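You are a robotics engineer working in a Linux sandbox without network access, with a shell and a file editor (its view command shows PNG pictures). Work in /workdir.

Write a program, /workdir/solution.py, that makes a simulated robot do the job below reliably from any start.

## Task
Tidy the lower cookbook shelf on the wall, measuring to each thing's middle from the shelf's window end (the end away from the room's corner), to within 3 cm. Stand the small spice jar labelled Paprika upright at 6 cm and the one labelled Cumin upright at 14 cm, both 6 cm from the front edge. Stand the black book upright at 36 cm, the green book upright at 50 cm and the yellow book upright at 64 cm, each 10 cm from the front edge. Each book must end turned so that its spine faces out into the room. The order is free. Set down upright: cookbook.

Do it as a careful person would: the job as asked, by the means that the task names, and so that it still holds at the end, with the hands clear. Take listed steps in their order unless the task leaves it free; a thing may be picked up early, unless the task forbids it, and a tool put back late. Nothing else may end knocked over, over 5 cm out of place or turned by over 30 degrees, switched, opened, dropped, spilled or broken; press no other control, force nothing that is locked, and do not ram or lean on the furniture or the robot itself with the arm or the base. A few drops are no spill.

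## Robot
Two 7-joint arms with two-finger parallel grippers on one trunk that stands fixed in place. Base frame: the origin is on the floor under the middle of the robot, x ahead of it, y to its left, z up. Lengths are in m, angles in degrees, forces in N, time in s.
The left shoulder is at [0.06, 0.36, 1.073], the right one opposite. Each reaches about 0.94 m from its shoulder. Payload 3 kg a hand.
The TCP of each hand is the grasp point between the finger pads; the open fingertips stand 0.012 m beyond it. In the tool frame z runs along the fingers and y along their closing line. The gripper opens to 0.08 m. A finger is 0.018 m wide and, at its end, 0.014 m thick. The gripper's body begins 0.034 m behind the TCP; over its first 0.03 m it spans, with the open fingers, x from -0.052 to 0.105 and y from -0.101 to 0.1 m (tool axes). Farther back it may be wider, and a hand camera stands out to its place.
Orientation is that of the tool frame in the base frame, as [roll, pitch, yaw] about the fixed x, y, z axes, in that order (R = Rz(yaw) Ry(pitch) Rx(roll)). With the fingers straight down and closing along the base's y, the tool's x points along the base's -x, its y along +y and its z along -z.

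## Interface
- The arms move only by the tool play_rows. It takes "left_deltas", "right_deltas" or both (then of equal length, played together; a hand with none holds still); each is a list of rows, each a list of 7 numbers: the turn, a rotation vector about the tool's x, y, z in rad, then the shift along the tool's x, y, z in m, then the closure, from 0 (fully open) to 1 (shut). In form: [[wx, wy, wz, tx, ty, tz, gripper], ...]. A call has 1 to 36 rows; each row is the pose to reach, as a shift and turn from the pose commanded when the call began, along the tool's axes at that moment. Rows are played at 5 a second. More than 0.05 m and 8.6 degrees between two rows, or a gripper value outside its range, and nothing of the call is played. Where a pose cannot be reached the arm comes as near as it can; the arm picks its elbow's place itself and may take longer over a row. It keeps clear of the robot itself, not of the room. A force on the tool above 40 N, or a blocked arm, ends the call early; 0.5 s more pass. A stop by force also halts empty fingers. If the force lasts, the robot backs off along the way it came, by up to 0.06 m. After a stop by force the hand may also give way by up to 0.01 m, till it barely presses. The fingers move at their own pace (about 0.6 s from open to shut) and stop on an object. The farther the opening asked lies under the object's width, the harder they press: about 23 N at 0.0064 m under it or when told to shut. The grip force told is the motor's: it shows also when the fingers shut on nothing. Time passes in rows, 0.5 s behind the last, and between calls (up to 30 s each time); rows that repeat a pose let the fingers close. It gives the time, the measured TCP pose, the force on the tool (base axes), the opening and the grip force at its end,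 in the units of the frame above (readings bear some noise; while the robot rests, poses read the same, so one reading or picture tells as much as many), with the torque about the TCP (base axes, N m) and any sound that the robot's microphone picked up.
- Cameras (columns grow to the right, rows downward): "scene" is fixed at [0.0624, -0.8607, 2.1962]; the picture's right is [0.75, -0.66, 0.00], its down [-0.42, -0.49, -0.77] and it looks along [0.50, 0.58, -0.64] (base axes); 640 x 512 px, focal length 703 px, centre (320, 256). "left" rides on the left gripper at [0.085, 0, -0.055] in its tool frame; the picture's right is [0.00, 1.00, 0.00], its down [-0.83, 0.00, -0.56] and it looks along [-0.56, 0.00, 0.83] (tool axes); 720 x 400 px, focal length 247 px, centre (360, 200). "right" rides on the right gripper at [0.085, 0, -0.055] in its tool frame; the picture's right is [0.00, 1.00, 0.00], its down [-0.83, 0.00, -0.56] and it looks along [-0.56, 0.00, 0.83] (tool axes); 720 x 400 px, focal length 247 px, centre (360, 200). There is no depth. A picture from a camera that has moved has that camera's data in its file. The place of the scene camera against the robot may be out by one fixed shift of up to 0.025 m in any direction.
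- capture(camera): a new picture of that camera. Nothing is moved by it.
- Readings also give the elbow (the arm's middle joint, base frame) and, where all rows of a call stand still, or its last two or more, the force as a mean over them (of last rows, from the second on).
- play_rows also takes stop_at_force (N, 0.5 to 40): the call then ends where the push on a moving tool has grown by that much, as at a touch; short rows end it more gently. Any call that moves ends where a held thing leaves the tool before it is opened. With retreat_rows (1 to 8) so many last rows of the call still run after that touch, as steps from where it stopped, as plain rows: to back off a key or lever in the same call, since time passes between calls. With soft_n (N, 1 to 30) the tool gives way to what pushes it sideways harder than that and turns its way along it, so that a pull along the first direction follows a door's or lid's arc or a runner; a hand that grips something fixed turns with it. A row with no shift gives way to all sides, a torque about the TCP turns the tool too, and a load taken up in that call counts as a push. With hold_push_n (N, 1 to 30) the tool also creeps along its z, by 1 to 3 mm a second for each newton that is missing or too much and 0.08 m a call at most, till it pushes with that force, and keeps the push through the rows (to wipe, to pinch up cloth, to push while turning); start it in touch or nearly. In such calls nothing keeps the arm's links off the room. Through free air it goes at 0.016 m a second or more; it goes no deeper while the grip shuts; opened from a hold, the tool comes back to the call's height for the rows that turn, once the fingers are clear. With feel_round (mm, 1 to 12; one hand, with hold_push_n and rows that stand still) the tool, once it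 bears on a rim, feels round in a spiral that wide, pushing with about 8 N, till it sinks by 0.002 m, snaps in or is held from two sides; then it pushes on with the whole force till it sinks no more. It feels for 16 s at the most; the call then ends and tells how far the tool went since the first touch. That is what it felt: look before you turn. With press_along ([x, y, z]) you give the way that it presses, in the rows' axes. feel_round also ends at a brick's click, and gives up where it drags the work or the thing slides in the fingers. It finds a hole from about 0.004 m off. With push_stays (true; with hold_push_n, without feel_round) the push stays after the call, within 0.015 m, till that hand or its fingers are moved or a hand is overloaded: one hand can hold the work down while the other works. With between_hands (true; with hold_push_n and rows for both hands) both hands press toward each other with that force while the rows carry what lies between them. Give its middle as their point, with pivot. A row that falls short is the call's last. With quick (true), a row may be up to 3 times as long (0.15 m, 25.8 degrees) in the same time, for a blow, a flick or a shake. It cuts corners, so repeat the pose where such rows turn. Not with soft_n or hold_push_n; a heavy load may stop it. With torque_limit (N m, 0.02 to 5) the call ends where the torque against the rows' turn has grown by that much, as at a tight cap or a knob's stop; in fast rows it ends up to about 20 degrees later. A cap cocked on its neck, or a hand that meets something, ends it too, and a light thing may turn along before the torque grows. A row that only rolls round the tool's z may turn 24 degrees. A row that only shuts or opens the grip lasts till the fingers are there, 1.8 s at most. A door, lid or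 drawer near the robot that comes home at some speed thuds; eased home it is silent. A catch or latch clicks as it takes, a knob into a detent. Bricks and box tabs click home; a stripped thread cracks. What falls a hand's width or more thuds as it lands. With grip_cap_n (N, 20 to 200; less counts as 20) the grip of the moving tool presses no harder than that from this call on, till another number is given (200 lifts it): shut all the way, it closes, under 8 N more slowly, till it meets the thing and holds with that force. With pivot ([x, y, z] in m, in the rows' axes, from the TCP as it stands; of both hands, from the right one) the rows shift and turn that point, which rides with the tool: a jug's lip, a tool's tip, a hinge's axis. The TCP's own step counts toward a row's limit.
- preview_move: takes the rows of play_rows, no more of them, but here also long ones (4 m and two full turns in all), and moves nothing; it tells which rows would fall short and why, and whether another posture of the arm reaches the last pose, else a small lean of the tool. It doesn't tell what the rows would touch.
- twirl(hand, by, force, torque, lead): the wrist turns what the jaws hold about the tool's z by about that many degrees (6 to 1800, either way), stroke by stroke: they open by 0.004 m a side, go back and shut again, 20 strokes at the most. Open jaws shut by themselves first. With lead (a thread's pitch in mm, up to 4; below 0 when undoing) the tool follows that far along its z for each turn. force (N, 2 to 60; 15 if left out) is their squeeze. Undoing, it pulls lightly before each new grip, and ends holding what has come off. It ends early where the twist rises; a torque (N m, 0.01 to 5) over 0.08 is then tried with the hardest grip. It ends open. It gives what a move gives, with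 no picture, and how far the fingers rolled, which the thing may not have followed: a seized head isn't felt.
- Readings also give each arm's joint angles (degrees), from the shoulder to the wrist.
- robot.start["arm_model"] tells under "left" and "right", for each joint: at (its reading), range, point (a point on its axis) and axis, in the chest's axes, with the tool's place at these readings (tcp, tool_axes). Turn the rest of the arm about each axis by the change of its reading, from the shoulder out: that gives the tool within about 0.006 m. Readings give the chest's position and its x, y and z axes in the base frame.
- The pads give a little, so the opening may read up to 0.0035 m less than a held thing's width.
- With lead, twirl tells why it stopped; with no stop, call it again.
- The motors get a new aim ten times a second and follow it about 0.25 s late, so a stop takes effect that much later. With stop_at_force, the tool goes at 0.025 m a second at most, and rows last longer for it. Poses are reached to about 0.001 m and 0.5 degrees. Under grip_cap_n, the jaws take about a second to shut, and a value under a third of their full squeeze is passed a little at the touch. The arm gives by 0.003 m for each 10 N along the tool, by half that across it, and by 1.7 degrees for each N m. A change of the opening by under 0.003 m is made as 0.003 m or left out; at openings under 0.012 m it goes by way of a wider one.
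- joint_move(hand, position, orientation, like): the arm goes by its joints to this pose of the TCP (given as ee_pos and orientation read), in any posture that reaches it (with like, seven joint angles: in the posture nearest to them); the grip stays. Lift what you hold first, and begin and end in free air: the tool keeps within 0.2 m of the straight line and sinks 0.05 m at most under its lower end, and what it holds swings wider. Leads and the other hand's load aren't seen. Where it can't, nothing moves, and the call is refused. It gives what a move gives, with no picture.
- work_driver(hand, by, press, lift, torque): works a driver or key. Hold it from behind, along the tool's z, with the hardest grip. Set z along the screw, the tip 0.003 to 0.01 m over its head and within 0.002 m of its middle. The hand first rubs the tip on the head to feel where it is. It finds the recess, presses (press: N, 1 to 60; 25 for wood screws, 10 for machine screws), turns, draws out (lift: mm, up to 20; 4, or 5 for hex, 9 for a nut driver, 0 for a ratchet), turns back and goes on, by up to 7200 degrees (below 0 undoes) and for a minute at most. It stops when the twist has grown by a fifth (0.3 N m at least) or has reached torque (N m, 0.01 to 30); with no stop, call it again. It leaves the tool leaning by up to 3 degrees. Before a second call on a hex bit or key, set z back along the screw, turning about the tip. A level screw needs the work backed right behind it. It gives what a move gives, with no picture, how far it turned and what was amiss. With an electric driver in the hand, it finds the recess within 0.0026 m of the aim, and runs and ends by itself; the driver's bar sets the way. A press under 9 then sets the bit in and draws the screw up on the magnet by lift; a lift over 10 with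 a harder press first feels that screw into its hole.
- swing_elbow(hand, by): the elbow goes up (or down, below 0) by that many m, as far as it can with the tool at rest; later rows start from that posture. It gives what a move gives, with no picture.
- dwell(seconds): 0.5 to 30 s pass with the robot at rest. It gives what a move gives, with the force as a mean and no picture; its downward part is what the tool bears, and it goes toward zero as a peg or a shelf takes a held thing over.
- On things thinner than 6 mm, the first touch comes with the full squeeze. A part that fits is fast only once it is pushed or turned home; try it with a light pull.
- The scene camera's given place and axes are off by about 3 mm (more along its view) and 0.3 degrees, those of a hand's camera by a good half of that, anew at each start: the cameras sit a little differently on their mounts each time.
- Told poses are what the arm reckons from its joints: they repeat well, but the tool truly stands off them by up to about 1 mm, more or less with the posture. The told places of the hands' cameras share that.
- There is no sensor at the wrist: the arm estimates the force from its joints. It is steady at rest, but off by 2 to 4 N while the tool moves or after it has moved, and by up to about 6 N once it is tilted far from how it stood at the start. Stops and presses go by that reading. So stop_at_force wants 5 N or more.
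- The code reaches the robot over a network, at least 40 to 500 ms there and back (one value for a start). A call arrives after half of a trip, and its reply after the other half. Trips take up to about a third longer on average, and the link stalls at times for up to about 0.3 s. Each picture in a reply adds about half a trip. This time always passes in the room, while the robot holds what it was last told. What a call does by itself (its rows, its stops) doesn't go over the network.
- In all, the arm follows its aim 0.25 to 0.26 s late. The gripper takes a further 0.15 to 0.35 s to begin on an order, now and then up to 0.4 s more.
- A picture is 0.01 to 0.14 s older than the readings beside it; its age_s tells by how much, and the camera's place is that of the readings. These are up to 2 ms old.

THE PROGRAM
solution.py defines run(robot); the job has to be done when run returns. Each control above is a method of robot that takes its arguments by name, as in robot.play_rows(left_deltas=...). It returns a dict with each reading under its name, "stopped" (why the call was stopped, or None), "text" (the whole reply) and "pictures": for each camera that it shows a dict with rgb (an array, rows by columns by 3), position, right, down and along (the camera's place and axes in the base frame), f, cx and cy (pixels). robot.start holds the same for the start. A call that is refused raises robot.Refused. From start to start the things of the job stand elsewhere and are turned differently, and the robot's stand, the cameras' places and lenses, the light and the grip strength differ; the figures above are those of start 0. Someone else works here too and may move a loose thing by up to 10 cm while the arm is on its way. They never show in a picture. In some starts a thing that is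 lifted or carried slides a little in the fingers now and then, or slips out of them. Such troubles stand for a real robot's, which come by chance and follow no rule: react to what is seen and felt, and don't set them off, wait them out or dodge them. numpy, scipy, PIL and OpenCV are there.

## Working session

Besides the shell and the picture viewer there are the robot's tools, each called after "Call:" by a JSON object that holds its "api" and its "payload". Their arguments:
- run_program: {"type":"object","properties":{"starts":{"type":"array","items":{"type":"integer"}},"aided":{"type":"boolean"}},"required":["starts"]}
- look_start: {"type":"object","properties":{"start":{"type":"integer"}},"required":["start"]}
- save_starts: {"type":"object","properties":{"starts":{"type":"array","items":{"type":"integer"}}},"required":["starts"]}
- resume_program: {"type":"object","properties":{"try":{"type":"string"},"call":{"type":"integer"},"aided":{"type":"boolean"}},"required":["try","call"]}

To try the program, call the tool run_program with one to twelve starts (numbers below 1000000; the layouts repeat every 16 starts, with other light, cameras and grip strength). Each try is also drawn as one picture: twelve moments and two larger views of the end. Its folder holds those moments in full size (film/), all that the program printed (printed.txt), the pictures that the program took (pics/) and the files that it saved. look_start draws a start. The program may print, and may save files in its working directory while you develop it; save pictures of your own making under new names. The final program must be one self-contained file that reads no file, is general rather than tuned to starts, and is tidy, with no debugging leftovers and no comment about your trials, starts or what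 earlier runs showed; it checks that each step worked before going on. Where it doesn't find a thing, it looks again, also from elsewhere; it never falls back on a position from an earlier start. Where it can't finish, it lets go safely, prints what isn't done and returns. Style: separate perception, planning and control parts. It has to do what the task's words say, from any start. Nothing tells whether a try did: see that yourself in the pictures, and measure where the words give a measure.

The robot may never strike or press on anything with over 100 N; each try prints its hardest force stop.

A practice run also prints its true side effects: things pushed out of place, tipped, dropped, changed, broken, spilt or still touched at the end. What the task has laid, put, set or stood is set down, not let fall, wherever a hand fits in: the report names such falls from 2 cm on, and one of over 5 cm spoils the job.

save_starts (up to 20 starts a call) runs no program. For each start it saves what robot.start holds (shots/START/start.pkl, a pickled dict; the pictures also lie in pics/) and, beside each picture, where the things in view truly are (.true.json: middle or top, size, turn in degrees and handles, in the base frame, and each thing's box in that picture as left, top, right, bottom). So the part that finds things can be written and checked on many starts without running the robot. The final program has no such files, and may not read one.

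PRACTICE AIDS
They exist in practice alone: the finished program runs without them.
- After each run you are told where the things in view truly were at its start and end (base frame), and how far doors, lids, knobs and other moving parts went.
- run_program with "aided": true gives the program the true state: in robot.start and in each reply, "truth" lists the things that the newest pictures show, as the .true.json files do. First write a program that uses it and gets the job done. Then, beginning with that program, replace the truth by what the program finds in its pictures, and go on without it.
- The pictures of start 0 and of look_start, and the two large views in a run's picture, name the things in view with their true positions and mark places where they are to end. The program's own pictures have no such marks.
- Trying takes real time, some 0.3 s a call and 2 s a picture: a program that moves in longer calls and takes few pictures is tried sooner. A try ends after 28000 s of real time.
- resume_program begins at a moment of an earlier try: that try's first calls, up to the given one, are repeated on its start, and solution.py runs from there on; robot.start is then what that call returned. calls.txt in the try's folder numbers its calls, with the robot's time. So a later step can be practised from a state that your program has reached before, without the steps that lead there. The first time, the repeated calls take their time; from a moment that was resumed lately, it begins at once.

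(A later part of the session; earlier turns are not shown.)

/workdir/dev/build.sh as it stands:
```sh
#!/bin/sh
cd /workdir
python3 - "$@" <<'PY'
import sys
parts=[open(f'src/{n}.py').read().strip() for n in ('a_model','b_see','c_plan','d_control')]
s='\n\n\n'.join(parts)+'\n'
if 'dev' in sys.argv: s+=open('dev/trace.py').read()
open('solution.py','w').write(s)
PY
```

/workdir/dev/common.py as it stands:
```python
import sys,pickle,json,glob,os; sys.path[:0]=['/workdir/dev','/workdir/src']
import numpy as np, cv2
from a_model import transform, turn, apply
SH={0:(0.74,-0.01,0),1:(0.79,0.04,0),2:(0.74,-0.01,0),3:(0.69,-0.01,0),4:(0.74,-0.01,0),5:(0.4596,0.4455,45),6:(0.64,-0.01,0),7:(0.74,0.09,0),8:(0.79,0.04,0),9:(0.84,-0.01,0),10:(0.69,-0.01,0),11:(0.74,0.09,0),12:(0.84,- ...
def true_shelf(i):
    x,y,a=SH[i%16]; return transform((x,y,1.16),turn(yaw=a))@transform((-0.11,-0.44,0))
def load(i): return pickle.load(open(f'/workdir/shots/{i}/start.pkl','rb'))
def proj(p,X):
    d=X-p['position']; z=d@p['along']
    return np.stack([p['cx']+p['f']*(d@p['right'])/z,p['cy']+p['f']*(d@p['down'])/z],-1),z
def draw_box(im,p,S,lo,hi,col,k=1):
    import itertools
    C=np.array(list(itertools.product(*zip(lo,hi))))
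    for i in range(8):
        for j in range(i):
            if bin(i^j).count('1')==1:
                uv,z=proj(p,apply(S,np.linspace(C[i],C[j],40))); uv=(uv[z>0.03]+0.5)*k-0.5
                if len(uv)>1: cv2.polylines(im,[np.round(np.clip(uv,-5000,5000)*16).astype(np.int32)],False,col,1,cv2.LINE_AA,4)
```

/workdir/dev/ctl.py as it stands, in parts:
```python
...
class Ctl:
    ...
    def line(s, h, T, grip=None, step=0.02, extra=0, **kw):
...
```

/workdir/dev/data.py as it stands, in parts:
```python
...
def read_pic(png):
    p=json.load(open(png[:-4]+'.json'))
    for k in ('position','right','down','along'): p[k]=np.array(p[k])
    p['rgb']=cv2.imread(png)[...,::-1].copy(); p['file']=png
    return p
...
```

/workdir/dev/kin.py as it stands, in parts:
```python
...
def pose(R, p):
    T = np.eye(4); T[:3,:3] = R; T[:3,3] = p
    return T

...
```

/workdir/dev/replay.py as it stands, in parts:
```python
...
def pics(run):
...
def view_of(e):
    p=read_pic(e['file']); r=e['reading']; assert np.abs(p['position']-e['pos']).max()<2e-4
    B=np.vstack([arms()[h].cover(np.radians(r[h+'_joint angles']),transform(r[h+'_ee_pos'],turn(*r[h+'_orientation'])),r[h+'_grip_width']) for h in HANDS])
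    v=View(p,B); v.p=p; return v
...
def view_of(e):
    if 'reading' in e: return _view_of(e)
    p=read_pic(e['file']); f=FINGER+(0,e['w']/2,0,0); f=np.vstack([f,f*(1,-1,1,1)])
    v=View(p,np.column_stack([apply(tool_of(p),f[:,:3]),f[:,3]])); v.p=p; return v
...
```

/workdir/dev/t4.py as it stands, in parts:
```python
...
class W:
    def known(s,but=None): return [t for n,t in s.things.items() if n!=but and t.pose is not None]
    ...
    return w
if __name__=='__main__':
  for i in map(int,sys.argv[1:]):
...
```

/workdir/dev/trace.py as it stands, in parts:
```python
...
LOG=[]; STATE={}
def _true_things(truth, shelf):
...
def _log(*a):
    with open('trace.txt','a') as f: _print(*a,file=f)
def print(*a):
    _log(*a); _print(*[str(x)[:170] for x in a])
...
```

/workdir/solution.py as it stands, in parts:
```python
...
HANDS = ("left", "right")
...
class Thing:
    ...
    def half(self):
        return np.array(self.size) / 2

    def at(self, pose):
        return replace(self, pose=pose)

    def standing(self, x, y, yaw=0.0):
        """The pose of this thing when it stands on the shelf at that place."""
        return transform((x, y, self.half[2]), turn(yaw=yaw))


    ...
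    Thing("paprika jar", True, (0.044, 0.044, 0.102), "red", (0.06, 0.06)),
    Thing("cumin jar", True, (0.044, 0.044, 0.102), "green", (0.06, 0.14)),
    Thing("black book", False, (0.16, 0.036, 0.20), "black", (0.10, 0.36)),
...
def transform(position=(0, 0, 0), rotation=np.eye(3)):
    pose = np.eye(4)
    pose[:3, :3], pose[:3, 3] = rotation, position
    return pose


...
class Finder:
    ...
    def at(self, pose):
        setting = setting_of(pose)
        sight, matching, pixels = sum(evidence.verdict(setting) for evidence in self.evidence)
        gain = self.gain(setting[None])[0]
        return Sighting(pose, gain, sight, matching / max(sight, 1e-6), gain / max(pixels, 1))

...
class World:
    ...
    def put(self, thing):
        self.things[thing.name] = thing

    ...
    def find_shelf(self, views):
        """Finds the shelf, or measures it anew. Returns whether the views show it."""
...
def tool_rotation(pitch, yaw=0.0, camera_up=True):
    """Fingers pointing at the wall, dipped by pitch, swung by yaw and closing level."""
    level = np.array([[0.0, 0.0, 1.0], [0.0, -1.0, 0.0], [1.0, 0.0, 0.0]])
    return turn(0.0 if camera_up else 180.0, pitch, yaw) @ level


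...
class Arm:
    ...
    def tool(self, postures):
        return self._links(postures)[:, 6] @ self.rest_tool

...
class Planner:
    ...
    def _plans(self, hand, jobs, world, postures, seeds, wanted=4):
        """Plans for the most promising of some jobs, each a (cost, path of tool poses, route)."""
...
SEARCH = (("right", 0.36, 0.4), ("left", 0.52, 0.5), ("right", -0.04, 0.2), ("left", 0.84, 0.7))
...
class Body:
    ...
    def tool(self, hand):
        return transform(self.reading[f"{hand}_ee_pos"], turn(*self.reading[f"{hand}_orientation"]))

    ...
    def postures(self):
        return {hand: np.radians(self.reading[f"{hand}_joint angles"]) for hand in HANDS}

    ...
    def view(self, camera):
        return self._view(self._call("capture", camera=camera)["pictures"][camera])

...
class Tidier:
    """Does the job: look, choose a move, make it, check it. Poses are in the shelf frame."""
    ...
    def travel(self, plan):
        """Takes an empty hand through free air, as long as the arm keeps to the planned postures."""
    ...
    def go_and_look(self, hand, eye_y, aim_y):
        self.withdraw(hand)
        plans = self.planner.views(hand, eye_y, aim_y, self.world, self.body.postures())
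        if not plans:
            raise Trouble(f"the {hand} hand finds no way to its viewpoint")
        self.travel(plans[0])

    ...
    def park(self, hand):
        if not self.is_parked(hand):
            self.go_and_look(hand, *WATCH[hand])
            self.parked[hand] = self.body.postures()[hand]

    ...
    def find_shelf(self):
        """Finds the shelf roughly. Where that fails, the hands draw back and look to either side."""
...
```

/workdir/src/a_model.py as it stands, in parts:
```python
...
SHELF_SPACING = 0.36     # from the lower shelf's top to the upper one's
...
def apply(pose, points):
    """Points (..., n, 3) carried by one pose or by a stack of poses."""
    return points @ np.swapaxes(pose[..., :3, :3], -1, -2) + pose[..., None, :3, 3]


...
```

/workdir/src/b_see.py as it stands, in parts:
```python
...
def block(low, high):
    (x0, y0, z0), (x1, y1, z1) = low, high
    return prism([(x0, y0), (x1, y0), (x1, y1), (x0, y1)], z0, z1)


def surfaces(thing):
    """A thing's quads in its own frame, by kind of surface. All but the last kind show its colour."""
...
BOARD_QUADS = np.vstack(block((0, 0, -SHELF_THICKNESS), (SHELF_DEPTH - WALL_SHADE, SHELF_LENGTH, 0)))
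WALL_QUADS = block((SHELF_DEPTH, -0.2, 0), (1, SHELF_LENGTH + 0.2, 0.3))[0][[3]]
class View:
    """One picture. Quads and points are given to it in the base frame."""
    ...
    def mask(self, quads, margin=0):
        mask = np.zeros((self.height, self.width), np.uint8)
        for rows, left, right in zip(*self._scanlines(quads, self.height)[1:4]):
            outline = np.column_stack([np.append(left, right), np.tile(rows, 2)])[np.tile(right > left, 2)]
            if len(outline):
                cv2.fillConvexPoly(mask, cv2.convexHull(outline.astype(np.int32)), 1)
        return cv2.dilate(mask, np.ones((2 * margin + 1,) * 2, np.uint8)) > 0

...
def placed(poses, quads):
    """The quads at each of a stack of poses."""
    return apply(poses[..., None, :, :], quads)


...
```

```bash
cd /workdir; cat dev/data.py dev/q5.py dev/p2.py; ls shots | wc -l; df -h . | tail -1
```

```text
import sys,json,glob,os,pickle,re
sys.path[:0]=['/workdir/dev','/workdir/src']
import numpy as np, cv2
from common import *
from a_model import *
def true_things(truth,shelf):
    out={}
    for t in truth:
        if 'centre' not in t or 'size' not in t: continue
        name=t['name']
        if name=='cookbook': name={0.2:'black book',0.21:'green book',0.22:'yellow book'}.get(t['size'][2])
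        if name in [T.name for T in THINGS]:
            p=apply(np.linalg.inv(shelf),np.array([t['centre']]))[0]
            if p[2]>0.3: continue
            out[name]=(p,(t['yaw']+90-heading(shelf)+180)%360-180,t['tilt'])
    return out
def read_pic(png):
    p=json.load(open(png[:-4]+'.json'))
    for k in ('position','right','down','along'): p[k]=np.array(p[k])
    p['rgb']=cv2.imread(png)[...,::-1].copy(); p['file']=png
    return p
def run_pics(run):
    """pictures of a run in order, with truth"""
    start=int(re.search(r'start(\d+)',run).group(1)); S=true_shelf(start)
    log=json.load(open(f'/workdir/runs/{run}/log.json'))
    files=sorted(f for f in glob.glob(f'/workdir/runs/{run}/pics/*.png') if not os.path.basename(f).startswith('000'))
    assert len(files)==len(log),(len(files),len(log))
    out=[]; state={}
    for f,e in zip(files,log):
        p=read_pic(f); assert np.abs(p['position']-e['pos']).max()<2e-4
        state={**state,**true_things(e['truth'],S)}
        p.update(cam=e['cam'],truth=dict(state),seen=list(true_things(e['truth'],S)),w=e['w'],gf=e['gf'],n=e['n'],shelf=S,start=start)
        out.append(p)
    return out
RUNS=sorted(os.path.basename(os.path.dirname(f)) for f in glob.glob("/workdir/runs/*/log.json"))
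def sheet(ims,cols,path,scale=1):
    ims=[cv2.resize(i,None,fx=scale,fy=scale,interpolation=cv2.INTER_AREA) if scale!=1 else i for i in ims]
    h=max(i.shape[0] for i in ims); w=max(i.shape[1] for i in ims)
    rows=-(-len(ims)//cols); out=np.zeros((rows*h,cols*w,3),np.uint8)
    for k,i in enumerate(ims): out[k//cols*h:k//cols*h+i.shape[0],k%cols*w:k%cols*w+i.shape[1]]=i
    cv2.imwrite(path,out[...,::-1])
from replay import *
from t4 import true_world as start_world
E=[]; quiet='-q' in sys.argv; runs=[a for a in sys.argv[1:] if a[0]!='-']
for run in runs or RUNS[1:]:
    P,pairs=survey_pairs(run); V=[view_of(P[n]) for n in pairs[0]]; w=fresh(); w.shelf=fit_shelf(V,P[pairs[0][0]]['S'])[0]
    st=int(run.split('start')[1])%16
    for k,pr in enumerate(pairs):
        e=P[pr[1]]
        if not e['true']:
            if k==0: e['true']={n:(t.pose[:3,3],0,0) for n,t in start_world(st).things.items()}
            elif k==len(pairs)-1: e['true']={t.name:(np.array([*t.goal,0]),0,0) for t in THINGS}
        V=[view_of(P[n]) for n in pr]; w.survey(V); line=errs(w,e); vals=[abs(int(x)) for x in re.findall(r'-?\d+',line)] or [0]
        E.append(max(vals))
        if not quiet or max(vals)>7 or 'L' in line: print(run.rjust(13),k,line,shelf_err(w.shelf,e['S']) if k==0 else '')
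print(len(E),np.percentile(E,(50,90,100)))
from env import *
for s in list(range(32))+[37,53,69,85]:
    st=load(s); V=start_views(st); t=time.time(); S=search_shelf(V); t1=time.time(); S2,q=fit_shelf(V,S); S3,q3=fit_shelf([v for v,c in zip(V,st['pictures']) if c!='scene'],S)
    print(s,shelf_err(S,true_shelf(s)),shelf_err(S2,true_shelf(s)),'%.2f'%q,shelf_err(S3,true_shelf(s)),'%.2f'%q3,'%.1f %.1f'%(t1-t,time.time()-t1))
for r in RUNS[1:]:
    P=run_pics(r); V=[View(p,finger_balls(tool_of(p),p['w'])) for p in P[:2]]
    S,q=fit_shelf(V,P[0]['shelf']@transform((.02,-.02,0),turn(yaw=2))); print(r,shelf_err(S,P[0]['shelf']),q)
116
/dev/vda        252G  3.5G   78G   5% /
```

```bash
cd /workdir; cat > dev/s1.py <<'E'
from replay import *
rows=[]
for s in sorted(int(d) for d in os.listdir('shots')):
    for c in ('left','right','scene'):
        p=read_pic(f'shots/{s}/pics/000_{c}.png'); im=cv2.GaussianBlur(p['rgb'].astype(np.float32),(0,0),.7)
        v=View(p,np.array([[9,9,9,.01]])); S=true_shelf(s)
        r,g,b=cv2.split(im); pale=im[(b>.53*g)&(g>.6*r)&(r>115)]
        up=np.vstack(block((.02,.3,SHELF_SPACING-.001),(.2,.55,SHELF_SPACING)))[-1:]; lo=np.vstack(block((.01,.03,-.001),(.1,.18,0)))[-1:]
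        m=v.mask(placed(S,lo)); wood=np.median(im[m],0) if m.sum()>50 else np.full(3,np.nan)
        rows.append((s,'lrs'.index(c[0]),*np.median(pale,0),(im[...,0]>250).mean(),*wood,im.mean(),*np.percentile(im.max(2),(1,))))
R=np.array(rows); np.save('/tmp/R.npy',R); np.set_printoptions(precision=2,suppress=True,linewidth=170)
for c in range(3):
    X=R[R[:,1]==c]; print('lrs'[c]); print(np.nanpercentile(X[:,2:],(0,5,50,95,100),axis=0))
H=R[R[:,1]<2]
print(H[H[:,0]==211])
for k,name in ((9,'mean'),):
    o=np.argsort(H[:,k]); print(name,[(int(a),'lr'[int(b)],int(m)) for a,b,m in H[o[:8]][:,[0,1,k]]],[(int(a),'lr'[int(b)],int(m)) for a,b,m in H[o[-10:]][:,[0,1,k]]])
cast=np.log(H[:,2]/H[:,4]); o=np.argsort(cast); print('cast',[(int(H[i,0]),'lr'[int(H[i,1])],round(cast[i],2)) for i in [*o[:5],*o[-5:]]])
E
python3 dev/s1.py
```

```text
l
[[134.73 122.1   90.38   0.   101.32  56.59  19.5   70.49   4.78]
 [154.14 130.4  100.15   0.   114.96  62.57  25.5   84.27   7.03]
 [179.44 154.21 123.88   0.   158.15  87.94  39.69 109.27  11.35]
 [207.21 180.72 150.91   0.08 210.39 164.68 128.39 131.13  18.99]
 [246.26 220.71 180.63   0.32 252.21 194.49 171.46 163.61  27.33]]
r
[[143.49 127.14 100.27   0.    39.09  30.15  13.62  85.33   5.53]
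 [161.44 139.98 113.38   0.    72.43  40.11  15.68  89.12   6.1 ]
 [182.46 159.29 132.7    0.02 126.32  66.1   23.92 108.71   9.91]
 [210.47 185.19 155.83   0.13 157.37  85.31  34.01 130.96  18.03]
 [225.44 203.34 170.02   0.19 175.35  93.28  48.21 148.81  22.03]]
s
[[149.04 127.1   99.62   0.    35.66  28.7    4.4   72.09   1.75]
 [161.54 141.87 116.     0.    98.71  48.33   9.99  78.55   2.59]
 [188.31 171.5  146.99   0.   130.83  65.72  19.87 107.27   7.27]
 [220.54 203.73 178.31   0.07 170.58 103.64  52.28 134.56  23.71]
 [227.28 218.83 204.34   0.12 211.11 162.92 135.54 149.6   28.25]]
[[211.     0.   246.26 220.71 180.63   0.32 199.11 109.2   41.25 163.61  27.33]
 [211.     1.   224.48 203.34 170.02   0.13 175.35  92.58  31.42 133.27  22.03]]
mean [(29, 'l', 70), (337, 'l', 71), (310, 'l', 80), (340, 'l', 80), (21, 'l', 82), (354, 'l', 82), (319, 'l', 84), (0, 'r', 85)] [(24, 'l', 132), (211, 'r', 133), (365, 'r', 133), (373, 'r', 133), (330, 'l', 135), (312, 'l', 136), (343, 'l', 136), (320, 'l', 148), (5, 'r', 148), (211, 'l', 163)]
cast [(323, 'l', np.float64(0.15)), (14, 'l', np.float64(0.17)), (314, 'r', np.float64(0.19)), (302, 'l', np.float64(0.19)), (322, 'r', np.float64(0.2)), (344, 'l', np.float64(0.49)), (319, 'l', np.float64(0.49)), (300, 'l', np.float64(0.5)), (352, 'l', np.float64(0.51)), (16, 'l', np.float64(0.6))]
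```

```bash
cd /workdir; cp solution.py dev/final_v1.py; cat > dev/harness3.py <<'E'


# dev only: pictures from the parking places, one search place and in front of some things
def _look(s):
    s.find_shelf()
    for hand in HANDS: s.park(hand)
    views=[s.body.view(h) for h in HANDS]; s.world.find_shelf(views); _log('SURVEY')
    for n,(p,yaw,_) in _true_things([t for e in LOG for t in e['truth']],s.world.shelf).items():
        T=s.world.things[n]; s.world.put(T.at(T.standing(*p[:2]))); s.world.lost.discard(n)
    for hand,eye,aim in SEARCH[:2]:
        try:
            s.go_and_look(hand,eye,aim); s.body.view(hand)
            for name in (('cumin jar','black book') if hand=='right' else ('black book','yellow book')):
                T=s.world.things[name]; tool=transform((T.pose[0,3]-T.half[0]-.075,T.pose[1,3],.1),tool_rotation(8)); tool[0,3]=min(tool[0,3],-.05)
                pl=s.planner._plans(hand,[(0,[tool],None)],s.world,s.body.postures(),20,2)
                if pl: s.travel(pl[0]); s.body.view(hand)
            if hand=='right': s.park(hand)
        except Trouble as t: print(t)
Tidier.work=_look
E
dev/build.sh dev; cat dev/harness3.py >> solution.py; python3 -c "import solution"
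```

```text
(no output)
```

Call:
{"api": "run_program", "payload": {"starts": [211,320,343,312,365,29,337,310,340,323,352,16], "aided": true}}

```text
start 211: the program ran to its end; ended at 58 s after 29 calls; force stops 0; side effects: none; picture: runs/022_start211/film.png
truly, at the start (base frame, m): paprika jar middle [0.653, -0.198, 1.209], turned 15.0 degrees; lower cookbook shelf top [0.69, -0.01, 1.16], turned 90.0 degrees; cumin jar middle [0.638, -0.043, 1.209], turned -180.0 degrees; cookbook middle [0.665, 0.153, 1.26], turned -90.0 degrees; cookbook middle [0.66, 0.239, 1.265], turned -90.0 degrees; cookbook middle [0.67, 0.329, 1.27], turned -90.0 degrees; paprika jar flip lid middle [0.653, -0.199, 1.261], turned to -0.0 degrees (shut 0.0, open 125.0); cumin jar flip lid middle [0.638, -0.042, 1.261], turned to -0.0 degrees (shut 0.0, open 125.0); cookbook middle [0.679, 0.297, 1.531], turned -88.0 degrees
truly, at the end (base frame, m): paprika jar middle [0.653, -0.198, 1.209], turned 15.0 degrees; cumin jar middle [0.638, -0.043, 1.209], turned -180.0 degrees; cookbook middle [0.665, 0.153, 1.26], turned -90.0 degrees; cookbook middle [0.66, 0.239, 1.265], turned -90.0 degrees; cookbook middle [0.67, 0.329, 1.27], turned -90.0 degrees; paprika jar flip lid middle [0.653, -0.199, 1.261], turned to -0.0 degrees (shut 0.0, open 125.0); cookbook middle [0.679, 0.297, 1.531], turned -88.0 degrees; cumin jar flip lid middle [0.638, -0.042, 1.261], turned to -0.0 degrees (shut 0.0, open 125.0)
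truly, parts that move: paprika jar flip lid turns from 0 (shut) to 125 (open) degrees: -0 at the start, -0 to -0 on the way, -0 at the end; cumin jar flip lid turns from 0 (shut) to 125 (open) degrees: -0 at the start, -0 to -0 on the way, -0 at the end
Done: both jars and all three books stand in their places.
END cpu 6 real 132

start 320: the program ran to its end; ended at 61 s after 29 calls; force stops 0; side effects: none; picture: runs/022_start320/film.png
truly, at the start (base frame, m): paprika jar middle [0.673, -0.189, 1.209], turned -150.0 degrees; lower cookbook shelf top [0.74, -0.01, 1.16], turned 90.0 degrees; cumin jar middle [0.657, -0.11, 1.209], turned -140.0 degrees; cookbook middle [0.715, 0.153, 1.26], turned -90.0 degrees; cookbook middle [0.71, 0.239, 1.265], turned -90.0 degrees; cookbook middle [0.72, 0.329, 1.27], turned -90.0 degrees; paprika jar flip lid middle [0.673, -0.188, 1.261], turned to -0.0 degrees (shut 0.0, open 125.0); cumin jar flip lid middle [0.656, -0.109, 1.261], turned to -0.0 degrees (shut 0.0, open 125.0)
truly, at the end (base frame, m): paprika jar middle [0.673, -0.189, 1.209], turned -150.0 degrees; lower cookbook shelf top [0.74, -0.01, 1.16], turned 90.0 degrees; cumin jar middle [0.657, -0.11, 1.209], turned -140.0 degrees; cookbook middle [0.715, 0.153, 1.26], turned -90.0 degrees; cookbook middle [0.71, 0.239, 1.265], turned -90.0 degrees; cookbook middle [0.72, 0.329, 1.27], turned -90.0 degrees; woven basket middle [0.714, -0.26, 1.57], turned -90.0 degrees; paprika jar flip lid middle [0.673, -0.188, 1.261], turned to -0.0 degrees (shut 0.0, open 125.0); cookbook middle [0.729, 0.297, 1.531], turned -88.0 degrees; cumin jar flip lid middle [0.656, -0.109, 1.261], turned to -0.0 degrees (shut 0.0, open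 125.0); water filter tap middle [0.47, 0.714, 1.093], turned to 0.0 degrees (shut 0.0, open 45.0)
truly, parts that move: paprika jar flip lid turns from 0 (shut) to 125 (open) degrees: -0 at the start, -0 to -0 on the way, -0 at the end; cumin jar flip lid turns from 0 (shut) to 125 (open) degrees: -0 at the start, -0 to -0 on the way, -0 at the end; water filter tap turns from 0 (shut) to 45 (open) degrees: 0 at the start, 0 to 0 on the way, 0 at the end
Done: both jars and all three books stand in their places.
END cpu 6 real 137

start 343: the program ran to its end; ended at 57 s after 29 calls; force stops 0; side effects: none; picture: runs/022_start343/film.png
truly, at the start (base frame, m): paprika jar middle [0.708, -0.012, 1.209], turned -95.0 degrees; lower cookbook shelf top [0.74, 0.09, 1.16], turned 90.0 degrees; cumin jar middle [0.726, 0.148, 1.209], turned 135.0 degrees; cookbook middle [0.715, 0.253, 1.26], turned -90.0 degrees; cookbook middle [0.71, 0.339, 1.265], turned -90.0 degrees; cookbook middle [0.72, 0.429, 1.27], turned -90.0 degrees; cumin jar flip lid middle [0.727, 0.149, 1.261], turned to -0.0 degrees (shut 0.0, open 125.0); woven basket middle [0.714, -0.16, 1.57], turned -90.0 degrees; paprika jar flip lid middle [0.707, -0.012, 1.261], turned to -0.0 degrees (shut 0.0, open 125.0); cookbook middle [0.729, 0.397, 1.531], turned -88.0 degrees
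truly, at the end (base frame, m): paprika jar middle [0.708, -0.012, 1.209], turned -95.0 degrees; lower cookbook shelf top [0.74, 0.09, 1.16], turned 90.0 degrees; cumin jar middle [0.726, 0.148, 1.209], turned 135.0 degrees; cookbook middle [0.715, 0.253, 1.26], turned -90.0 degrees; cookbook middle [0.71, 0.339, 1.265], turned -90.0 degrees; cookbook middle [0.72, 0.429, 1.27], turned -90.0 degrees; woven basket middle [0.714, -0.16, 1.57], turned -90.0 degrees; cookbook middle [0.729, 0.397, 1.531], turned -88.0 degrees; cumin jar flip lid middle [0.727, 0.149, 1.261], turned to -0.0 degrees (shut 0.0, open 125.0); paprika jar flip lid middle [0.707, -0.012, 1.261], turned to -0.0 degrees (shut 0.0, open 125.0); sponge middle [0.7, 0.7, 0.929]
truly, parts that move: cumin jar flip lid turns from 0 (shut) to 125 (open) degrees: -0 at the start, -0 to -0 on the way, -0 at the end; paprika jar flip lid turns from 0 (shut) to 125 (open) degrees: -0 at the start, -0 to -0 on the way, -0 at the end; water filter tap turns from 0 (shut) to 45 (open) degrees: 0 at the start, 0 to 0 on the way, 0 at the end
Done: both jars and all three books stand in their places.
END cpu 6 real 129

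start 312: the program ran to its end; ended at 55 s after 29 calls; force stops 0; side effects: none; picture: runs/022_start312/film.png
truly, at the start (base frame, m): paprika jar middle [0.755, -0.114, 1.209], turned -174.0 degrees; lower cookbook shelf top [0.79, 0.04, 1.16], turned 90.0 degrees; cumin jar middle [0.753, -0.006, 1.209], turned 107.0 degrees; cookbook middle [0.765, 0.203, 1.26], turned -90.0 degrees; cookbook middle [0.76, 0.289, 1.265], turned -90.0 degrees; cookbook middle [0.77, 0.379, 1.27], turned -90.0 degrees; paprika jar flip lid middle [0.755, -0.113, 1.261], turned to -0.0 degrees (shut 0.0, open 125.0); cumin jar flip lid middle [0.754, -0.005, 1.261], turned to -0.0 degrees (shut 0.0, open 125.0)
truly, at the end (base frame, m): paprika jar middle [0.755, -0.114, 1.209], turned -174.0 degrees; lower cookbook shelf top [0.79, 0.04, 1.16], turned 90.0 degrees; cumin jar middle [0.753, -0.006, 1.209], turned 107.0 degrees; cookbook middle [0.765, 0.203, 1.26], turned -90.0 degrees; cookbook middle [0.76, 0.289, 1.265], turned -90.0 degrees; cookbook middle [0.77, 0.379, 1.27], turned -90.0 degrees; woven basket middle [0.764, -0.21, 1.57], turned -90.0 degrees; cookbook middle [0.779, 0.347, 1.531], turned -88.0 degrees; paprika jar flip lid middle [0.755, -0.113, 1.261], turned to -0.0 degrees (shut 0.0, open 125.0); cumin jar flip lid middle [0.754, -0.005, 1.261], turned to -0.0 degrees (shut 0.0, open 125.0); sponge middle [0.75, 0.65, 0.929]
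truly, parts that move: paprika jar flip lid turns from 0 (shut) to 125 (open) degrees: -0 at the start, -0 to -0 on the way, -0 at the end; cumin jar flip lid turns from 0 (shut) to 125 (open) degrees: -0 at the start, -0 to -0 on the way, -0 at the end
Done: both jars and all three books stand in their places.
END cpu 6 real 116

start 365: the program ran to its end; ended at 62 s after 29 calls; force stops 0; side effects: none; picture: runs/022_start365/film.png
truly, at the start (base frame, m): paprika jar middle [0.609, -0.186, 1.209], turned -112.0 degrees; lower cookbook shelf top [0.64, -0.01, 1.16], turned 90.0 degrees; cumin jar middle [0.609, -0.028, 1.209], turned -98.0 degrees; cookbook middle [0.615, 0.153, 1.26], turned -90.0 degrees; cookbook middle [0.61, 0.239, 1.265], turned -90.0 degrees; cookbook middle [0.62, 0.329, 1.27], turned -90.0 degrees; cumin jar flip lid middle [0.608, -0.028, 1.261], turned to -0.0 degrees (shut 0.0, open 125.0); cookbook middle [0.629, 0.297, 1.531], turned -88.0 degrees; woven basket middle [0.614, -0.26, 1.57], turned -90.0 degrees; paprika jar flip lid middle [0.608, -0.186, 1.261], turned to -0.0 degrees (shut 0.0, open 125.0)
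truly, at the end (base frame, m): paprika jar middle [0.609, -0.186, 1.209], turned -112.0 degrees; cumin jar middle [0.609, -0.028, 1.209], turned -98.0 degrees; cookbook middle [0.615, 0.153, 1.26], turned -90.0 degrees; cookbook middle [0.61, 0.239, 1.265], turned -90.0 degrees; cookbook middle [0.62, 0.329, 1.27], turned -90.0 degrees; woven basket middle [0.614, -0.26, 1.57], turned -90.0 degrees; paprika jar flip lid middle [0.608, -0.186, 1.261], turned to -0.0 degrees (shut 0.0, open 125.0); cookbook middle [0.629, 0.297, 1.531], turned -88.0 degrees; cumin jar flip lid middle [0.608, -0.028, 1.261], turned to -0.0 degrees (shut 0.0, open 125.0); water filter tap middle [0.37, 0.714, 1.093], turned to 0.0 degrees (shut 0.0, open 45.0); sponge middle [0.6, 0.6, 0.929]
truly, parts that move: cumin jar flip lid turns from 0 (shut) to 125 (open) degrees: -0 at the start, -0 to -0 on the way, -0 at the end; paprika jar flip lid turns from 0 (shut) to 125 (open) degrees: -0 at the start, -0 to -0 on the way, -0 at the end; water filter tap turns from 0 (shut) to 45 (open) degrees: 0 at the start, 0 to 0 on the way, 0 at the end
Done: both jars and all three books stand in their places.
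END cpu 6 real 132

start 29: the program ran to its end; ended at 57 s after 29 calls; force stops 0; side effects: none; picture: runs/022_start29/film.png
truly, at the start (base frame, m): paprika jar middle [0.609, -0.186, 1.209], turned -112.0 degrees; lower cookbook shelf top [0.64, -0.01, 1.16], turned 90.0 degrees; cumin jar middle [0.609, -0.028, 1.209], turned -98.0 degrees; cookbook middle [0.615, 0.153, 1.26], turned -90.0 degrees; cookbook middle [0.61, 0.239, 1.265], turned -90.0 degrees; cookbook middle [0.62, 0.329, 1.27], turned -90.0 degrees; cookbook middle [0.629, 0.297, 1.531], turned -88.0 degrees; cumin jar flip lid middle [0.608, -0.028, 1.261], turned to -0.0 degrees (shut 0.0, open 125.0); woven basket middle [0.614, -0.26, 1.57], turned -90.0 degrees; paprika jar flip lid middle [0.608, -0.186, 1.261], turned to -0.0 degrees (shut 0.0, open 125.0)
truly, at the end (base frame, m): paprika jar middle [0.609, -0.186, 1.209], turned -112.0 degrees; cumin jar middle [0.609, -0.028, 1.209], turned -98.0 degrees; cookbook middle [0.615, 0.153, 1.26], turned -90.0 degrees; cookbook middle [0.61, 0.239, 1.265], turned -90.0 degrees; cookbook middle [0.62, 0.329, 1.27], turned -90.0 degrees; woven basket middle [0.614, -0.26, 1.57], turned -90.0 degrees; paprika jar flip lid middle [0.608, -0.186, 1.261], turned to -0.0 degrees (shut 0.0, open 125.0); cookbook middle [0.629, 0.297, 1.531], turned -88.0 degrees; cumin jar flip lid middle [0.608, -0.028, 1.261], turned to -0.0 degrees (shut 0.0, open 125.0); water filter tap middle [0.37, 0.714, 1.093], turned to 0.0 degrees (shut 0.0, open 45.0)
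truly, parts that move: cumin jar flip lid turns from 0 (shut) to 125 (open) degrees: -0 at the start, -0 to -0 on the way, -0 at the end; paprika jar flip lid turns from 0 (shut) to 125 (open) degrees: -0 at the start, -0 to -0 on the way, -0 at the end; water filter tap turns from 0 (shut) to 45 (open) degrees: 0 at the start, 0 to 0 on the way, 0 at the end
Done: both jars and all three books stand in their places.
END cpu 6 real 130

start 337: the program ran to its end; ended at 67 s after 29 calls; force stops 0; side effects: none; picture: runs/022_start337/film.png
truly, at the start (base frame, m): paprika jar middle [0.756, -0.207, 1.209], turned -150.0 degrees; cumin jar middle [0.757, 0.031, 1.209], turned -146.0 degrees; cookbook middle [0.765, 0.203, 1.26], turned -90.0 degrees; cookbook middle [0.76, 0.289, 1.265], turned -90.0 degrees; cookbook middle [0.77, 0.379, 1.27], turned -90.0 degrees; cookbook middle [0.779, 0.347, 1.531], turned -88.0 degrees; cumin jar flip lid middle [0.757, 0.032, 1.261], turned to -0.0 degrees (shut 0.0, open 125.0)
truly, at the end (base frame, m): paprika jar middle [0.756, -0.207, 1.209], turned -150.0 degrees; lower cookbook shelf top [0.79, 0.04, 1.16], turned 90.0 degrees; cumin jar middle [0.757, 0.031, 1.209], turned -146.0 degrees; cookbook middle [0.765, 0.203, 1.26], turned -90.0 degrees; cookbook middle [0.76, 0.289, 1.265], turned -90.0 degrees; cookbook middle [0.77, 0.379, 1.27], turned -90.0 degrees; woven basket middle [0.764, -0.21, 1.57], turned -90.0 degrees; paprika jar flip lid middle [0.756, -0.206, 1.261], turned to -0.0 degrees (shut 0.0, open 125.0); cookbook middle [0.779, 0.347, 1.531], turned -88.0 degrees; cumin jar flip lid middle [0.757, 0.032, 1.261], turned to -0.0 degrees (shut 0.0, open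 125.0); water filter tap middle [0.52, 0.764, 1.093], turned to 0.0 degrees (shut 0.0, open 45.0); sponge middle [0.75, 0.65, 0.929]
truly, parts that move: cumin jar flip lid turns from 0 (shut) to 125 (open) degrees: -0 at the start, -0 to -0 on the way, -0 at the end; paprika jar flip lid turns from 0 (shut) to 125 (open) degrees: -0 at the start, -0 to -0 on the way, -0 at the end; water filter tap turns from 0 (shut) to 45 (open) degrees: 0 at the start, 0 to 0 on the way, 0 at the end
Done: both jars and all three books stand in their places.
END cpu 6 real 143

start 310: the program ran to its end; ended at 63 s after 29 calls; force stops 0; side effects: none; picture: runs/022_start310/film.png
truly, at the start (base frame, m): paprika jar middle [0.593, -0.227, 1.209], turned -148.0 degrees; lower cookbook shelf top [0.64, -0.01, 1.16], turned 90.0 degrees; cumin jar middle [0.595, -0.089, 1.209], turned 47.0 degrees; cookbook middle [0.615, 0.153, 1.26], turned -90.0 degrees; cookbook middle [0.61, 0.239, 1.265], turned -90.0 degrees; cookbook middle [0.62, 0.329, 1.27], turned -90.0 degrees; cookbook middle [0.629, 0.297, 1.531], turned -88.0 degrees; cumin jar flip lid middle [0.596, -0.09, 1.261], turned to -0.0 degrees (shut 0.0, open 125.0); paprika jar flip lid middle [0.593, -0.226, 1.261], turned to -0.0 degrees (shut 0.0, open 125.0); woven basket middle [0.614, -0.26, 1.57], turned -90.0 degrees
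truly, at the end (base frame, m): paprika jar middle [0.593, -0.227, 1.209], turned -148.0 degrees; lower cookbook shelf top [0.64, -0.01, 1.16], turned 90.0 degrees; cumin jar middle [0.595, -0.089, 1.209], turned 47.0 degrees; cookbook middle [0.615, 0.153, 1.26], turned -90.0 degrees; cookbook middle [0.61, 0.239, 1.265], turned -90.0 degrees; cookbook middle [0.62, 0.329, 1.27], turned -90.0 degrees; woven basket middle [0.614, -0.26, 1.57], turned -90.0 degrees; paprika jar flip lid middle [0.593, -0.226, 1.261], turned to -0.0 degrees (shut 0.0, open 125.0); cookbook middle [0.629, 0.297, 1.531], turned -88.0 degrees; cumin jar flip lid middle [0.596, -0.09, 1.261], turned to -0.0 degrees (shut 0.0, open 125.0); water filter tap middle [0.37, 0.714, 1.093], turned to 0.0 degrees (shut 0.0, open 45.0)
truly, parts that move: cumin jar flip lid turns from 0 (shut) to 125 (open) degrees: -0 at the start, -0 to -0 on the way, -0 at the end; paprika jar flip lid turns from 0 (shut) to 125 (open) degrees: -0 at the start, -0 to -0 on the way, -0 at the end; water filter tap turns from 0 (shut) to 45 (open) degrees: 0 at the start, 0 to 0 on the way, 0 at the end
Done: both jars and all three books stand in their places.
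END cpu 6 real 130

start 340: the program ran to its end; ended at 57 s after 29 calls; force stops 0; side effects: none; picture: runs/022_start340/film.png
truly, at the start (base frame, m): paprika jar middle [0.682, -0.17, 1.209], turned -21.0 degrees; lower cookbook shelf top [0.74, -0.01, 1.16], turned 90.0 degrees; cumin jar middle [0.665, 0.038, 1.209], turned -81.0 degrees; cookbook middle [0.715, 0.153, 1.26], turned -90.0 degrees; cookbook middle [0.71, 0.239, 1.265], turned -90.0 degrees; cookbook middle [0.72, 0.329, 1.27], turned -90.0 degrees; paprika jar flip lid middle [0.682, -0.171, 1.261], turned to -0.0 degrees (shut 0.0, open 125.0); woven basket middle [0.714, -0.26, 1.57], turned -90.0 degrees; cumin jar flip lid middle [0.664, 0.038, 1.261], turned to -0.0 degrees (shut 0.0, open 125.0); cookbook middle [0.729, 0.297, 1.531], turned -88.0 degrees
truly, at the end (base frame, m): paprika jar middle [0.682, -0.17, 1.209], turned -21.0 degrees; lower cookbook shelf top [0.74, -0.01, 1.16], turned 90.0 degrees; cumin jar middle [0.665, 0.038, 1.209], turned -81.0 degrees; cookbook middle [0.715, 0.153, 1.26], turned -90.0 degrees; cookbook middle [0.71, 0.239, 1.265], turned -90.0 degrees; cookbook middle [0.72, 0.329, 1.27], turned -90.0 degrees; woven basket middle [0.714, -0.26, 1.57], turned -90.0 degrees; paprika jar flip lid middle [0.682, -0.171, 1.261], turned to -0.0 degrees (shut 0.0, open 125.0); cumin jar flip lid middle [0.664, 0.038, 1.261], turned to -0.0 degrees (shut 0.0, open 125.0); cookbook middle [0.729, 0.297, 1.531], turned -88.0 degrees; water filter tap middle [0.47, 0.714, 1.093], turned to 0.0 degrees (shut 0.0, open 45.0)
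truly, parts that move: paprika jar flip lid turns from 0 (shut) to 125 (open) degrees: -0 at the start, -0 to -0 on the way, -0 at the end; cumin jar flip lid turns from 0 (shut) to 125 (open) degrees: -0 at the start, -0 to -0 on the way, -0 at the end; water filter tap turns from 0 (shut) to 45 (open) degrees: 0 at the start, 0 to 0 on the way, 0 at the end
Done: both jars and all three books stand in their places.
END cpu 6 real 130

start 323: the program ran to its end; ended at 58 s after 29 calls; force stops 0; side effects: none; picture: runs/022_start323/film.png
truly, at the start (base frame, m): paprika jar middle [0.653, -0.198, 1.209], turned 15.0 degrees; lower cookbook shelf top [0.69, -0.01, 1.16], turned 90.0 degrees; cumin jar middle [0.638, -0.043, 1.209], turned -180.0 degrees; cookbook middle [0.665, 0.153, 1.26], turned -90.0 degrees; cookbook middle [0.66, 0.239, 1.265], turned -90.0 degrees; cookbook middle [0.67, 0.329, 1.27], turned -90.0 degrees; paprika jar flip lid middle [0.653, -0.199, 1.261], turned to -0.0 degrees (shut 0.0, open 125.0); cumin jar flip lid middle [0.638, -0.042, 1.261], turned to -0.0 degrees (shut 0.0, open 125.0); woven basket middle [0.664, -0.26, 1.57], turned -90.0 degrees; cookbook middle [0.679, 0.297, 1.531], turned -88.0 degrees
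truly, at the end (base frame, m): paprika jar middle [0.653, -0.198, 1.209], turned 15.0 degrees; lower cookbook shelf top [0.69, -0.01, 1.16], turned 90.0 degrees; cumin jar middle [0.638, -0.043, 1.209], turned -180.0 degrees; cookbook middle [0.665, 0.153, 1.26], turned -90.0 degrees; cookbook middle [0.66, 0.239, 1.265], turned -90.0 degrees; cookbook middle [0.67, 0.329, 1.27], turned -90.0 degrees; woven basket middle [0.664, -0.26, 1.57], turned -90.0 degrees; paprika jar flip lid middle [0.653, -0.199, 1.261], turned to -0.0 degrees (shut 0.0, open 125.0); cookbook middle [0.679, 0.297, 1.531], turned -88.0 degrees; cumin jar flip lid middle [0.638, -0.042, 1.261], turned to -0.0 degrees (shut 0.0, open 125.0); sponge middle [0.65, 0.6, 0.929]
truly, parts that move: paprika jar flip lid turns from 0 (shut) to 125 (open) degrees: -0 at the start, -0 to -0 on the way, -0 at the end; cumin jar flip lid turns from 0 (shut) to 125 (open) degrees: -0 at the start, -0 to -0 on the way, -0 at the end
Done: both jars and all three books stand in their places.
END cpu 6 real 131

start 352: the program ran to its end; ended at 52 s after 29 calls; force stops 0; side effects: none; picture: runs/022_start352/film.png
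truly, at the start (base frame, m): paprika jar middle [0.673, -0.189, 1.209], turned -150.0 degrees; lower cookbook shelf top [0.74, -0.01, 1.16], turned 90.0 degrees; cumin jar middle [0.657, -0.11, 1.209], turned -140.0 degrees; cookbook middle [0.715, 0.153, 1.26], turned -90.0 degrees; cookbook middle [0.71, 0.239, 1.265], turned -90.0 degrees; cookbook middle [0.72, 0.329, 1.27], turned -90.0 degrees; cumin jar flip lid middle [0.656, -0.109, 1.261], turned to -0.0 degrees (shut 0.0, open 125.0); paprika jar flip lid middle [0.673, -0.188, 1.261], turned to -0.0 degrees (shut 0.0, open 125.0); woven basket middle [0.714, -0.26, 1.57], turned -90.0 degrees; cookbook middle [0.729, 0.297, 1.531], turned -88.0 degrees
truly, at the end (base frame, m): paprika jar middle [0.673, -0.189, 1.209], turned -150.0 degrees; lower cookbook shelf top [0.74, -0.01, 1.16], turned 90.0 degrees; cumin jar middle [0.657, -0.11, 1.209], turned -140.0 degrees; cookbook middle [0.715, 0.153, 1.26], turned -90.0 degrees; cookbook middle [0.71, 0.239, 1.265], turned -90.0 degrees; cookbook middle [0.72, 0.329, 1.27], turned -90.0 degrees; woven basket middle [0.714, -0.26, 1.57], turned -90.0 degrees; paprika jar flip lid middle [0.673, -0.188, 1.261], turned to -0.0 degrees (shut 0.0, open 125.0); cookbook middle [0.729, 0.297, 1.531], turned -88.0 degrees; cumin jar flip lid middle [0.656, -0.109, 1.261], turned to -0.0 degrees (shut 0.0, open 125.0)
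truly, parts that move: cumin jar flip lid turns from 0 (shut) to 125 (open) degrees: -0 at the start, -0 to -0 on the way, -0 at the end; paprika jar flip lid turns from 0 (shut) to 125 (open) degrees: -0 at the start, -0 to -0 on the way, -0 at the end
Done: both jars and all three books stand in their places.
END cpu 6 real 123

start 16: the program ran to its end; ended at 60 s after 29 calls; force stops 0; side effects: none; picture: runs/022_start16/film.png
truly, at the start (base frame, m): paprika jar middle [0.673, -0.189, 1.209], turned -150.0 degrees; lower cookbook shelf top [0.74, -0.01, 1.16], turned 90.0 degrees; cumin jar middle [0.657, -0.11, 1.209], turned -140.0 degrees; cookbook middle [0.715, 0.153, 1.26], turned -90.0 degrees; cookbook middle [0.71, 0.239, 1.265], turned -90.0 degrees; cookbook middle [0.72, 0.329, 1.27], turned -90.0 degrees; paprika jar flip lid middle [0.673, -0.188, 1.261], turned to -0.0 degrees (shut 0.0, open 125.0); cumin jar flip lid middle [0.656, -0.109, 1.261], turned to -0.0 degrees (shut 0.0, open 125.0); cookbook middle [0.729, 0.297, 1.531], turned -88.0 degrees
truly, at the end (base frame, m): paprika jar middle [0.673, -0.189, 1.209], turned -150.0 degrees; lower cookbook shelf top [0.74, -0.01, 1.16], turned 90.0 degrees; cumin jar middle [0.657, -0.11, 1.209], turned -140.0 degrees; cookbook middle [0.715, 0.153, 1.26], turned -90.0 degrees; cookbook middle [0.71, 0.239, 1.265], turned -90.0 degrees; cookbook middle [0.72, 0.329, 1.27], turned -90.0 degrees; woven basket middle [0.714, -0.26, 1.57], turned -90.0 degrees; paprika jar flip lid middle [0.673, -0.188, 1.261], turned to -0.0 degrees (shut 0.0, open 125.0); cookbook middle [0.729, 0.297, 1.531], turned -88.0 degrees; cumin jar flip lid middle [0.656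, -0.109, 1.261], turned to -0.0 degrees (shut 0.0, open 125.0); water filter tap middle [0.47, 0.714, 1.093], turned to 0.0 degrees (shut 0.0, open 45.0); sponge middle [0.7, 0.6, 0.929]
truly, parts that move: paprika jar flip lid turns from 0 (shut) to 125 (open) degrees: -0 at the start, -0 to -0 on the way, -0 at the end; cumin jar flip lid turns from 0 (shut) to 125 (open) degrees: -0 at the start, -0 to -0 on the way, -0 at the end; water filter tap turns from 0 (shut) to 45 (open) degrees: 0 at the start, 0 to 0 on the way, 0 at the end
Done: both jars and all three books stand in their places.
END cpu 6 real 125
```

```bash
cd /workdir; dev/build.sh; cat > dev/s2.py <<'E'
"""labelled pixel samples of static scenes (before the first move)"""
from replay import *
from t4 import true_world as start_world
def static_views(run):
    st=int(run.split('start')[1])%16; S=true_shelf(st)
    if os.path.exists(f'runs/{run}/log.json'):
        P=pics(run); ns=sorted(P); ns=ns if run.startswith('022') else ns[:4]
        return st,S,[view_of(P[n]) for n in ns]
    fs=sorted(f for f in glob.glob(f'runs/{run}/pics/*.png') if '/000_' not in f)[:2]
    return st,S,[view_of(dict(file=f,w=.08)) for f in fs]
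def labels(v,S,things):
    lab=np.zeros((v.height,v.width),np.uint8); names=['none','wall','board','edge']
    lab[v.mask(placed(S,WALL_QUADS))]=1; lab[v.mask(placed(S,BOARD_QUADS[:4]))]=3; lab[v.mask(placed(S,BOARD_QUADS[4:]))]=2
    eye=apply(np.linalg.inv(S),v.eye[None])[0]
    for T in sorted(things,key=lambda T:-abs(T.pose[1,3]-eye[1])):
        for kind,q in surfaces(T).items():
            parts=[(kind,q)] if 'cover' not in kind else [(T.colour+' face',q[:2]),(T.colour+' margin',q[2:])]
            for k,qq in parts:
                if k not in names: names.append(k)
                lab[v.mask(placed(S@T.pose,qq))]=names.index(k)
    lab[v.clear==0]=0
    return lab,names
ALL=[r for r in sorted(os.listdir('runs')) if r[:3] in ('009','010','011','013','014','017','022')]
if __name__=='__main__':
    out=[]; rng=np.random.default_rng(0)
    for run in ALL:
        st,S,V=static_views(run); things=start_world(st).known()
        for k,v in enumerate(V):
            lab,names=labels(v,S,things); im=cv2.GaussianBlur(v.p['rgb'].astype(np.float32),(0,0),.7); d={}
            for i,n in enumerate(names[1:],1):
                m=cv2.erode((lab==i).astype(np.uint8),np.ones((3,3),np.uint8),iterations=1 if 'margin' in n or n=='edge' else 2)>0
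                if m.sum()>40: px=im[m]; d[n]=px[rng.integers(len(px),size=300)]
            out.append(dict(run=run,k=k,file=v.p['file'],px=d,small=im[::4,::4].astype(np.uint8)))
    pickle.dump(out,open('/tmp/px.pkl','wb')); print(len(out))
E
python3 dev/s2.py; cat > dev/s3.py <<'E'
import pickle,numpy as np,cv2
D=pickle.load(open('/tmp/px.pkl','rb')); np.set_printoptions(precision=2,suppress=True,linewidth=170)
def ref(d):
    im=d['small'].astype(np.float32); r,g,b=cv2.split(im); pale=im[(b>.53*g)&(g>.6*r)&(r>115)]
    return np.median(pale[:,1])
for name in ('wall','board','edge','black margin','black face','green margin','green face','yellow margin','yellow face','green lid','red lid','pages'):
    X=np.array([[np.median(d['px'][name].max(1)),ref(d)] for d in D if name in d['px']])
    if len(X): print(name.ljust(14),len(X),'abs',np.percentile(X[:,0],(0,2,50,98,100)),'rel',np.percentile(X[:,0]/X[:,1],(0,2,50,98,100)),'corr %.2f'%np.corrcoef(np.log(X.T))[0,1])
print('ref',np.percentile([ref(d) for d in D],(0,2,50,98,100)))
for run in ('022_start211','022_start29','022_start337','022_start320'): print(run,[int(ref(d)) for d in D if d['run']==run],[int(np.median(d['px']['black margin'].max(1))) if 'black margin' in d['px'] else 0 for d in D if d['run']==run])
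E
python3 dev/s3.py
```

```text
232
wall           232 abs [ 99.65 120.61 179.1  245.39 254.82] rel [0.75 0.87 1.13 1.31 1.36] corr 0.83
board          232 abs [ 53.13  75.23 108.83 169.89 214.94] rel [0.4  0.53 0.7  0.88 0.96] corr 0.83
edge           228 abs [ 98.23 108.68 150.53 220.14 247.03] rel [0.67 0.76 0.95 1.15 1.28] corr 0.78
black margin   157 abs [ 19.24  22.49  42.93  91.02 133.09] rel [0.11 0.15 0.29 0.47 0.68] corr 0.58
black face     200 abs [  1.77   2.22  21.62  75.62 117.94] rel [0.01 0.02 0.14 0.37 0.52] corr 0.52
green margin   142 abs [ 33.77  46.45  77.21 136.31 155.57] rel [0.23 0.33 0.52 0.67 0.79] corr 0.78
green face     180 abs [ 3.48  4.69 32.92 78.88 85.93] rel [0.03 0.04 0.21 0.39 0.47] corr 0.69
yellow margin  138 abs [122.73 129.37 183.58 254.13 254.5 ] rel [0.89 0.97 1.18 1.41 1.61] corr 0.82
yellow face    183 abs [ 53.    61.3  105.47 185.02 212.99] rel [0.37 0.41 0.66 1.   1.2 ] corr 0.68
green lid      216 abs [ 6.29 13.69 42.64 78.13 90.12] rel [0.05 0.08 0.27 0.39 0.41] corr 0.63
red lid        199 abs [ 50.38  70.43 102.23 156.73 185.08] rel [0.35 0.5  0.65 0.84 0.89] corr 0.76
pages          98 abs [ 58.84  71.5  120.36 192.82 217.16] rel [0.44 0.54 0.79 1.01 1.07] corr 0.74
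ref [114.   126.62 158.   210.76 232.  ]
022_start211 [216, 199, 177, 212, 164, 232, 215, 197] [91, 0, 52, 54, 53, 78, 81, 133]
022_start29 [141, 141, 128, 147, 133, 136, 144, 125] [36, 0, 24, 19, 26, 22, 32, 42]
022_start337 [134, 143, 139, 139, 131, 126, 137, 118] [62, 0, 33, 28, 28, 19, 29, 33]
022_start320 [180, 130, 131, 141, 128, 208, 193, 203] [69, 0, 31, 23, 28, 56, 57, 82]
```

```bash
cd /workdir; python3 -c "import matplotlib" 2>&1; cat > dev/s4.py <<'E'
import pickle,numpy as np,cv2
D=pickle.load(open('/tmp/px.pkl','rb'))
def bal(d):
    im=d['small'].astype(np.float32); r,g,b=cv2.split(im); pale=im[(b>.53*g)&(g>.6*r)&(r>100)&(r<240)]; p2=im[(b>.53*g)&(g>.6*r)&(r>100)]
    return (1.13,1,.81)/np.median(pale/pale[:,1:2],0), np.median(p2[:,1])
COL={'wall':(170,170,170),'board':(150,80,30),'edge':(255,140,60),'black margin':(0,0,255),'black face':(0,0,90),'green margin':(0,220,0),'green face':(0,110,0),'yellow margin':(235,225,0),'yellow face':(170,170,0),'green lid':(0,200,200),'red lid':(255,0,0),'pages':(255,150,255)}
def plot(fx,fy,xr,yr,title):
    im=np.full((560,640,3),255,np.uint8); pts=[]
    for d in D:
        k,ref=bal(d)
        for n,c in COL.items():
            if n in d['px']:
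                px=d['px'][n]; px=px[np.argsort(px.sum(1))]; q=np.array([np.median(px[a:b],0) for a,b in ((30,110),(110,190),(190,270))])
                r,g,b=np.log(q*k*160/ref+8).T; v=dict(r=r,g=g,b=b,warm=r-g,sunny=g-b,top=np.maximum(r,g),raw=np.log(q.max(1)+8))
                pts+=[(x,y,c) for x,y in zip(eval(fx,v),eval(fy,v))]
    X=lambda x:int((x-xr[0])/(xr[1]-xr[0])*640); Y=lambda y:int(560-(y-yr[0])/(yr[1]-yr[0])*560)
    for t in np.arange(np.ceil(xr[0]*5)/5,xr[1],.2): cv2.line(im,(X(t),0),(X(t),560),(225,225,225)); cv2.putText(im,'%.1f'%t,(X(t)-10,555),0,.33,(0,0,0))
    for t in np.arange(np.ceil(yr[0]*10)/10,yr[1],.1): cv2.line(im,(0,Y(t)),(640,Y(t)),(225,225,225)); cv2.putText(im,'%.1f'%t,(0,Y(t)+3),0,.33,(0,0,0))
    for i in np.random.permutation(len(pts)): x,y,c=pts[i]; cv2.circle(im,(X(x),Y(y)),1,c,-1)
    cv2.putText(im,title,(40,15),0,.5,(0,0,0)); return im
a=plot('top','warm-sunny',(2,5.7),(-1.1,.9),'warm-sunny vs top'); b=plot('raw','warm-.29*sunny',(2,5.7),(-.8,.7),'warm-.29sunny vs raw')
c=plot('sunny','warm',(-.2,1.8),(-.6,1.1),'warm vs sunny'); d=plot('top','sunny',(2,5.7),(-.2,1.7),'sunny vs top')
cv2.imwrite('view/a.png',np.vstack([np.hstack([a,b]),np.hstack([c,d])])[...,::-1])
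E
python3 dev/s4.py
```

```text
Traceback (most recent call last):
  File "<string>", line 1, in <module>
    import matplotlib
ModuleNotFoundError: No module named 'matplotlib'
```

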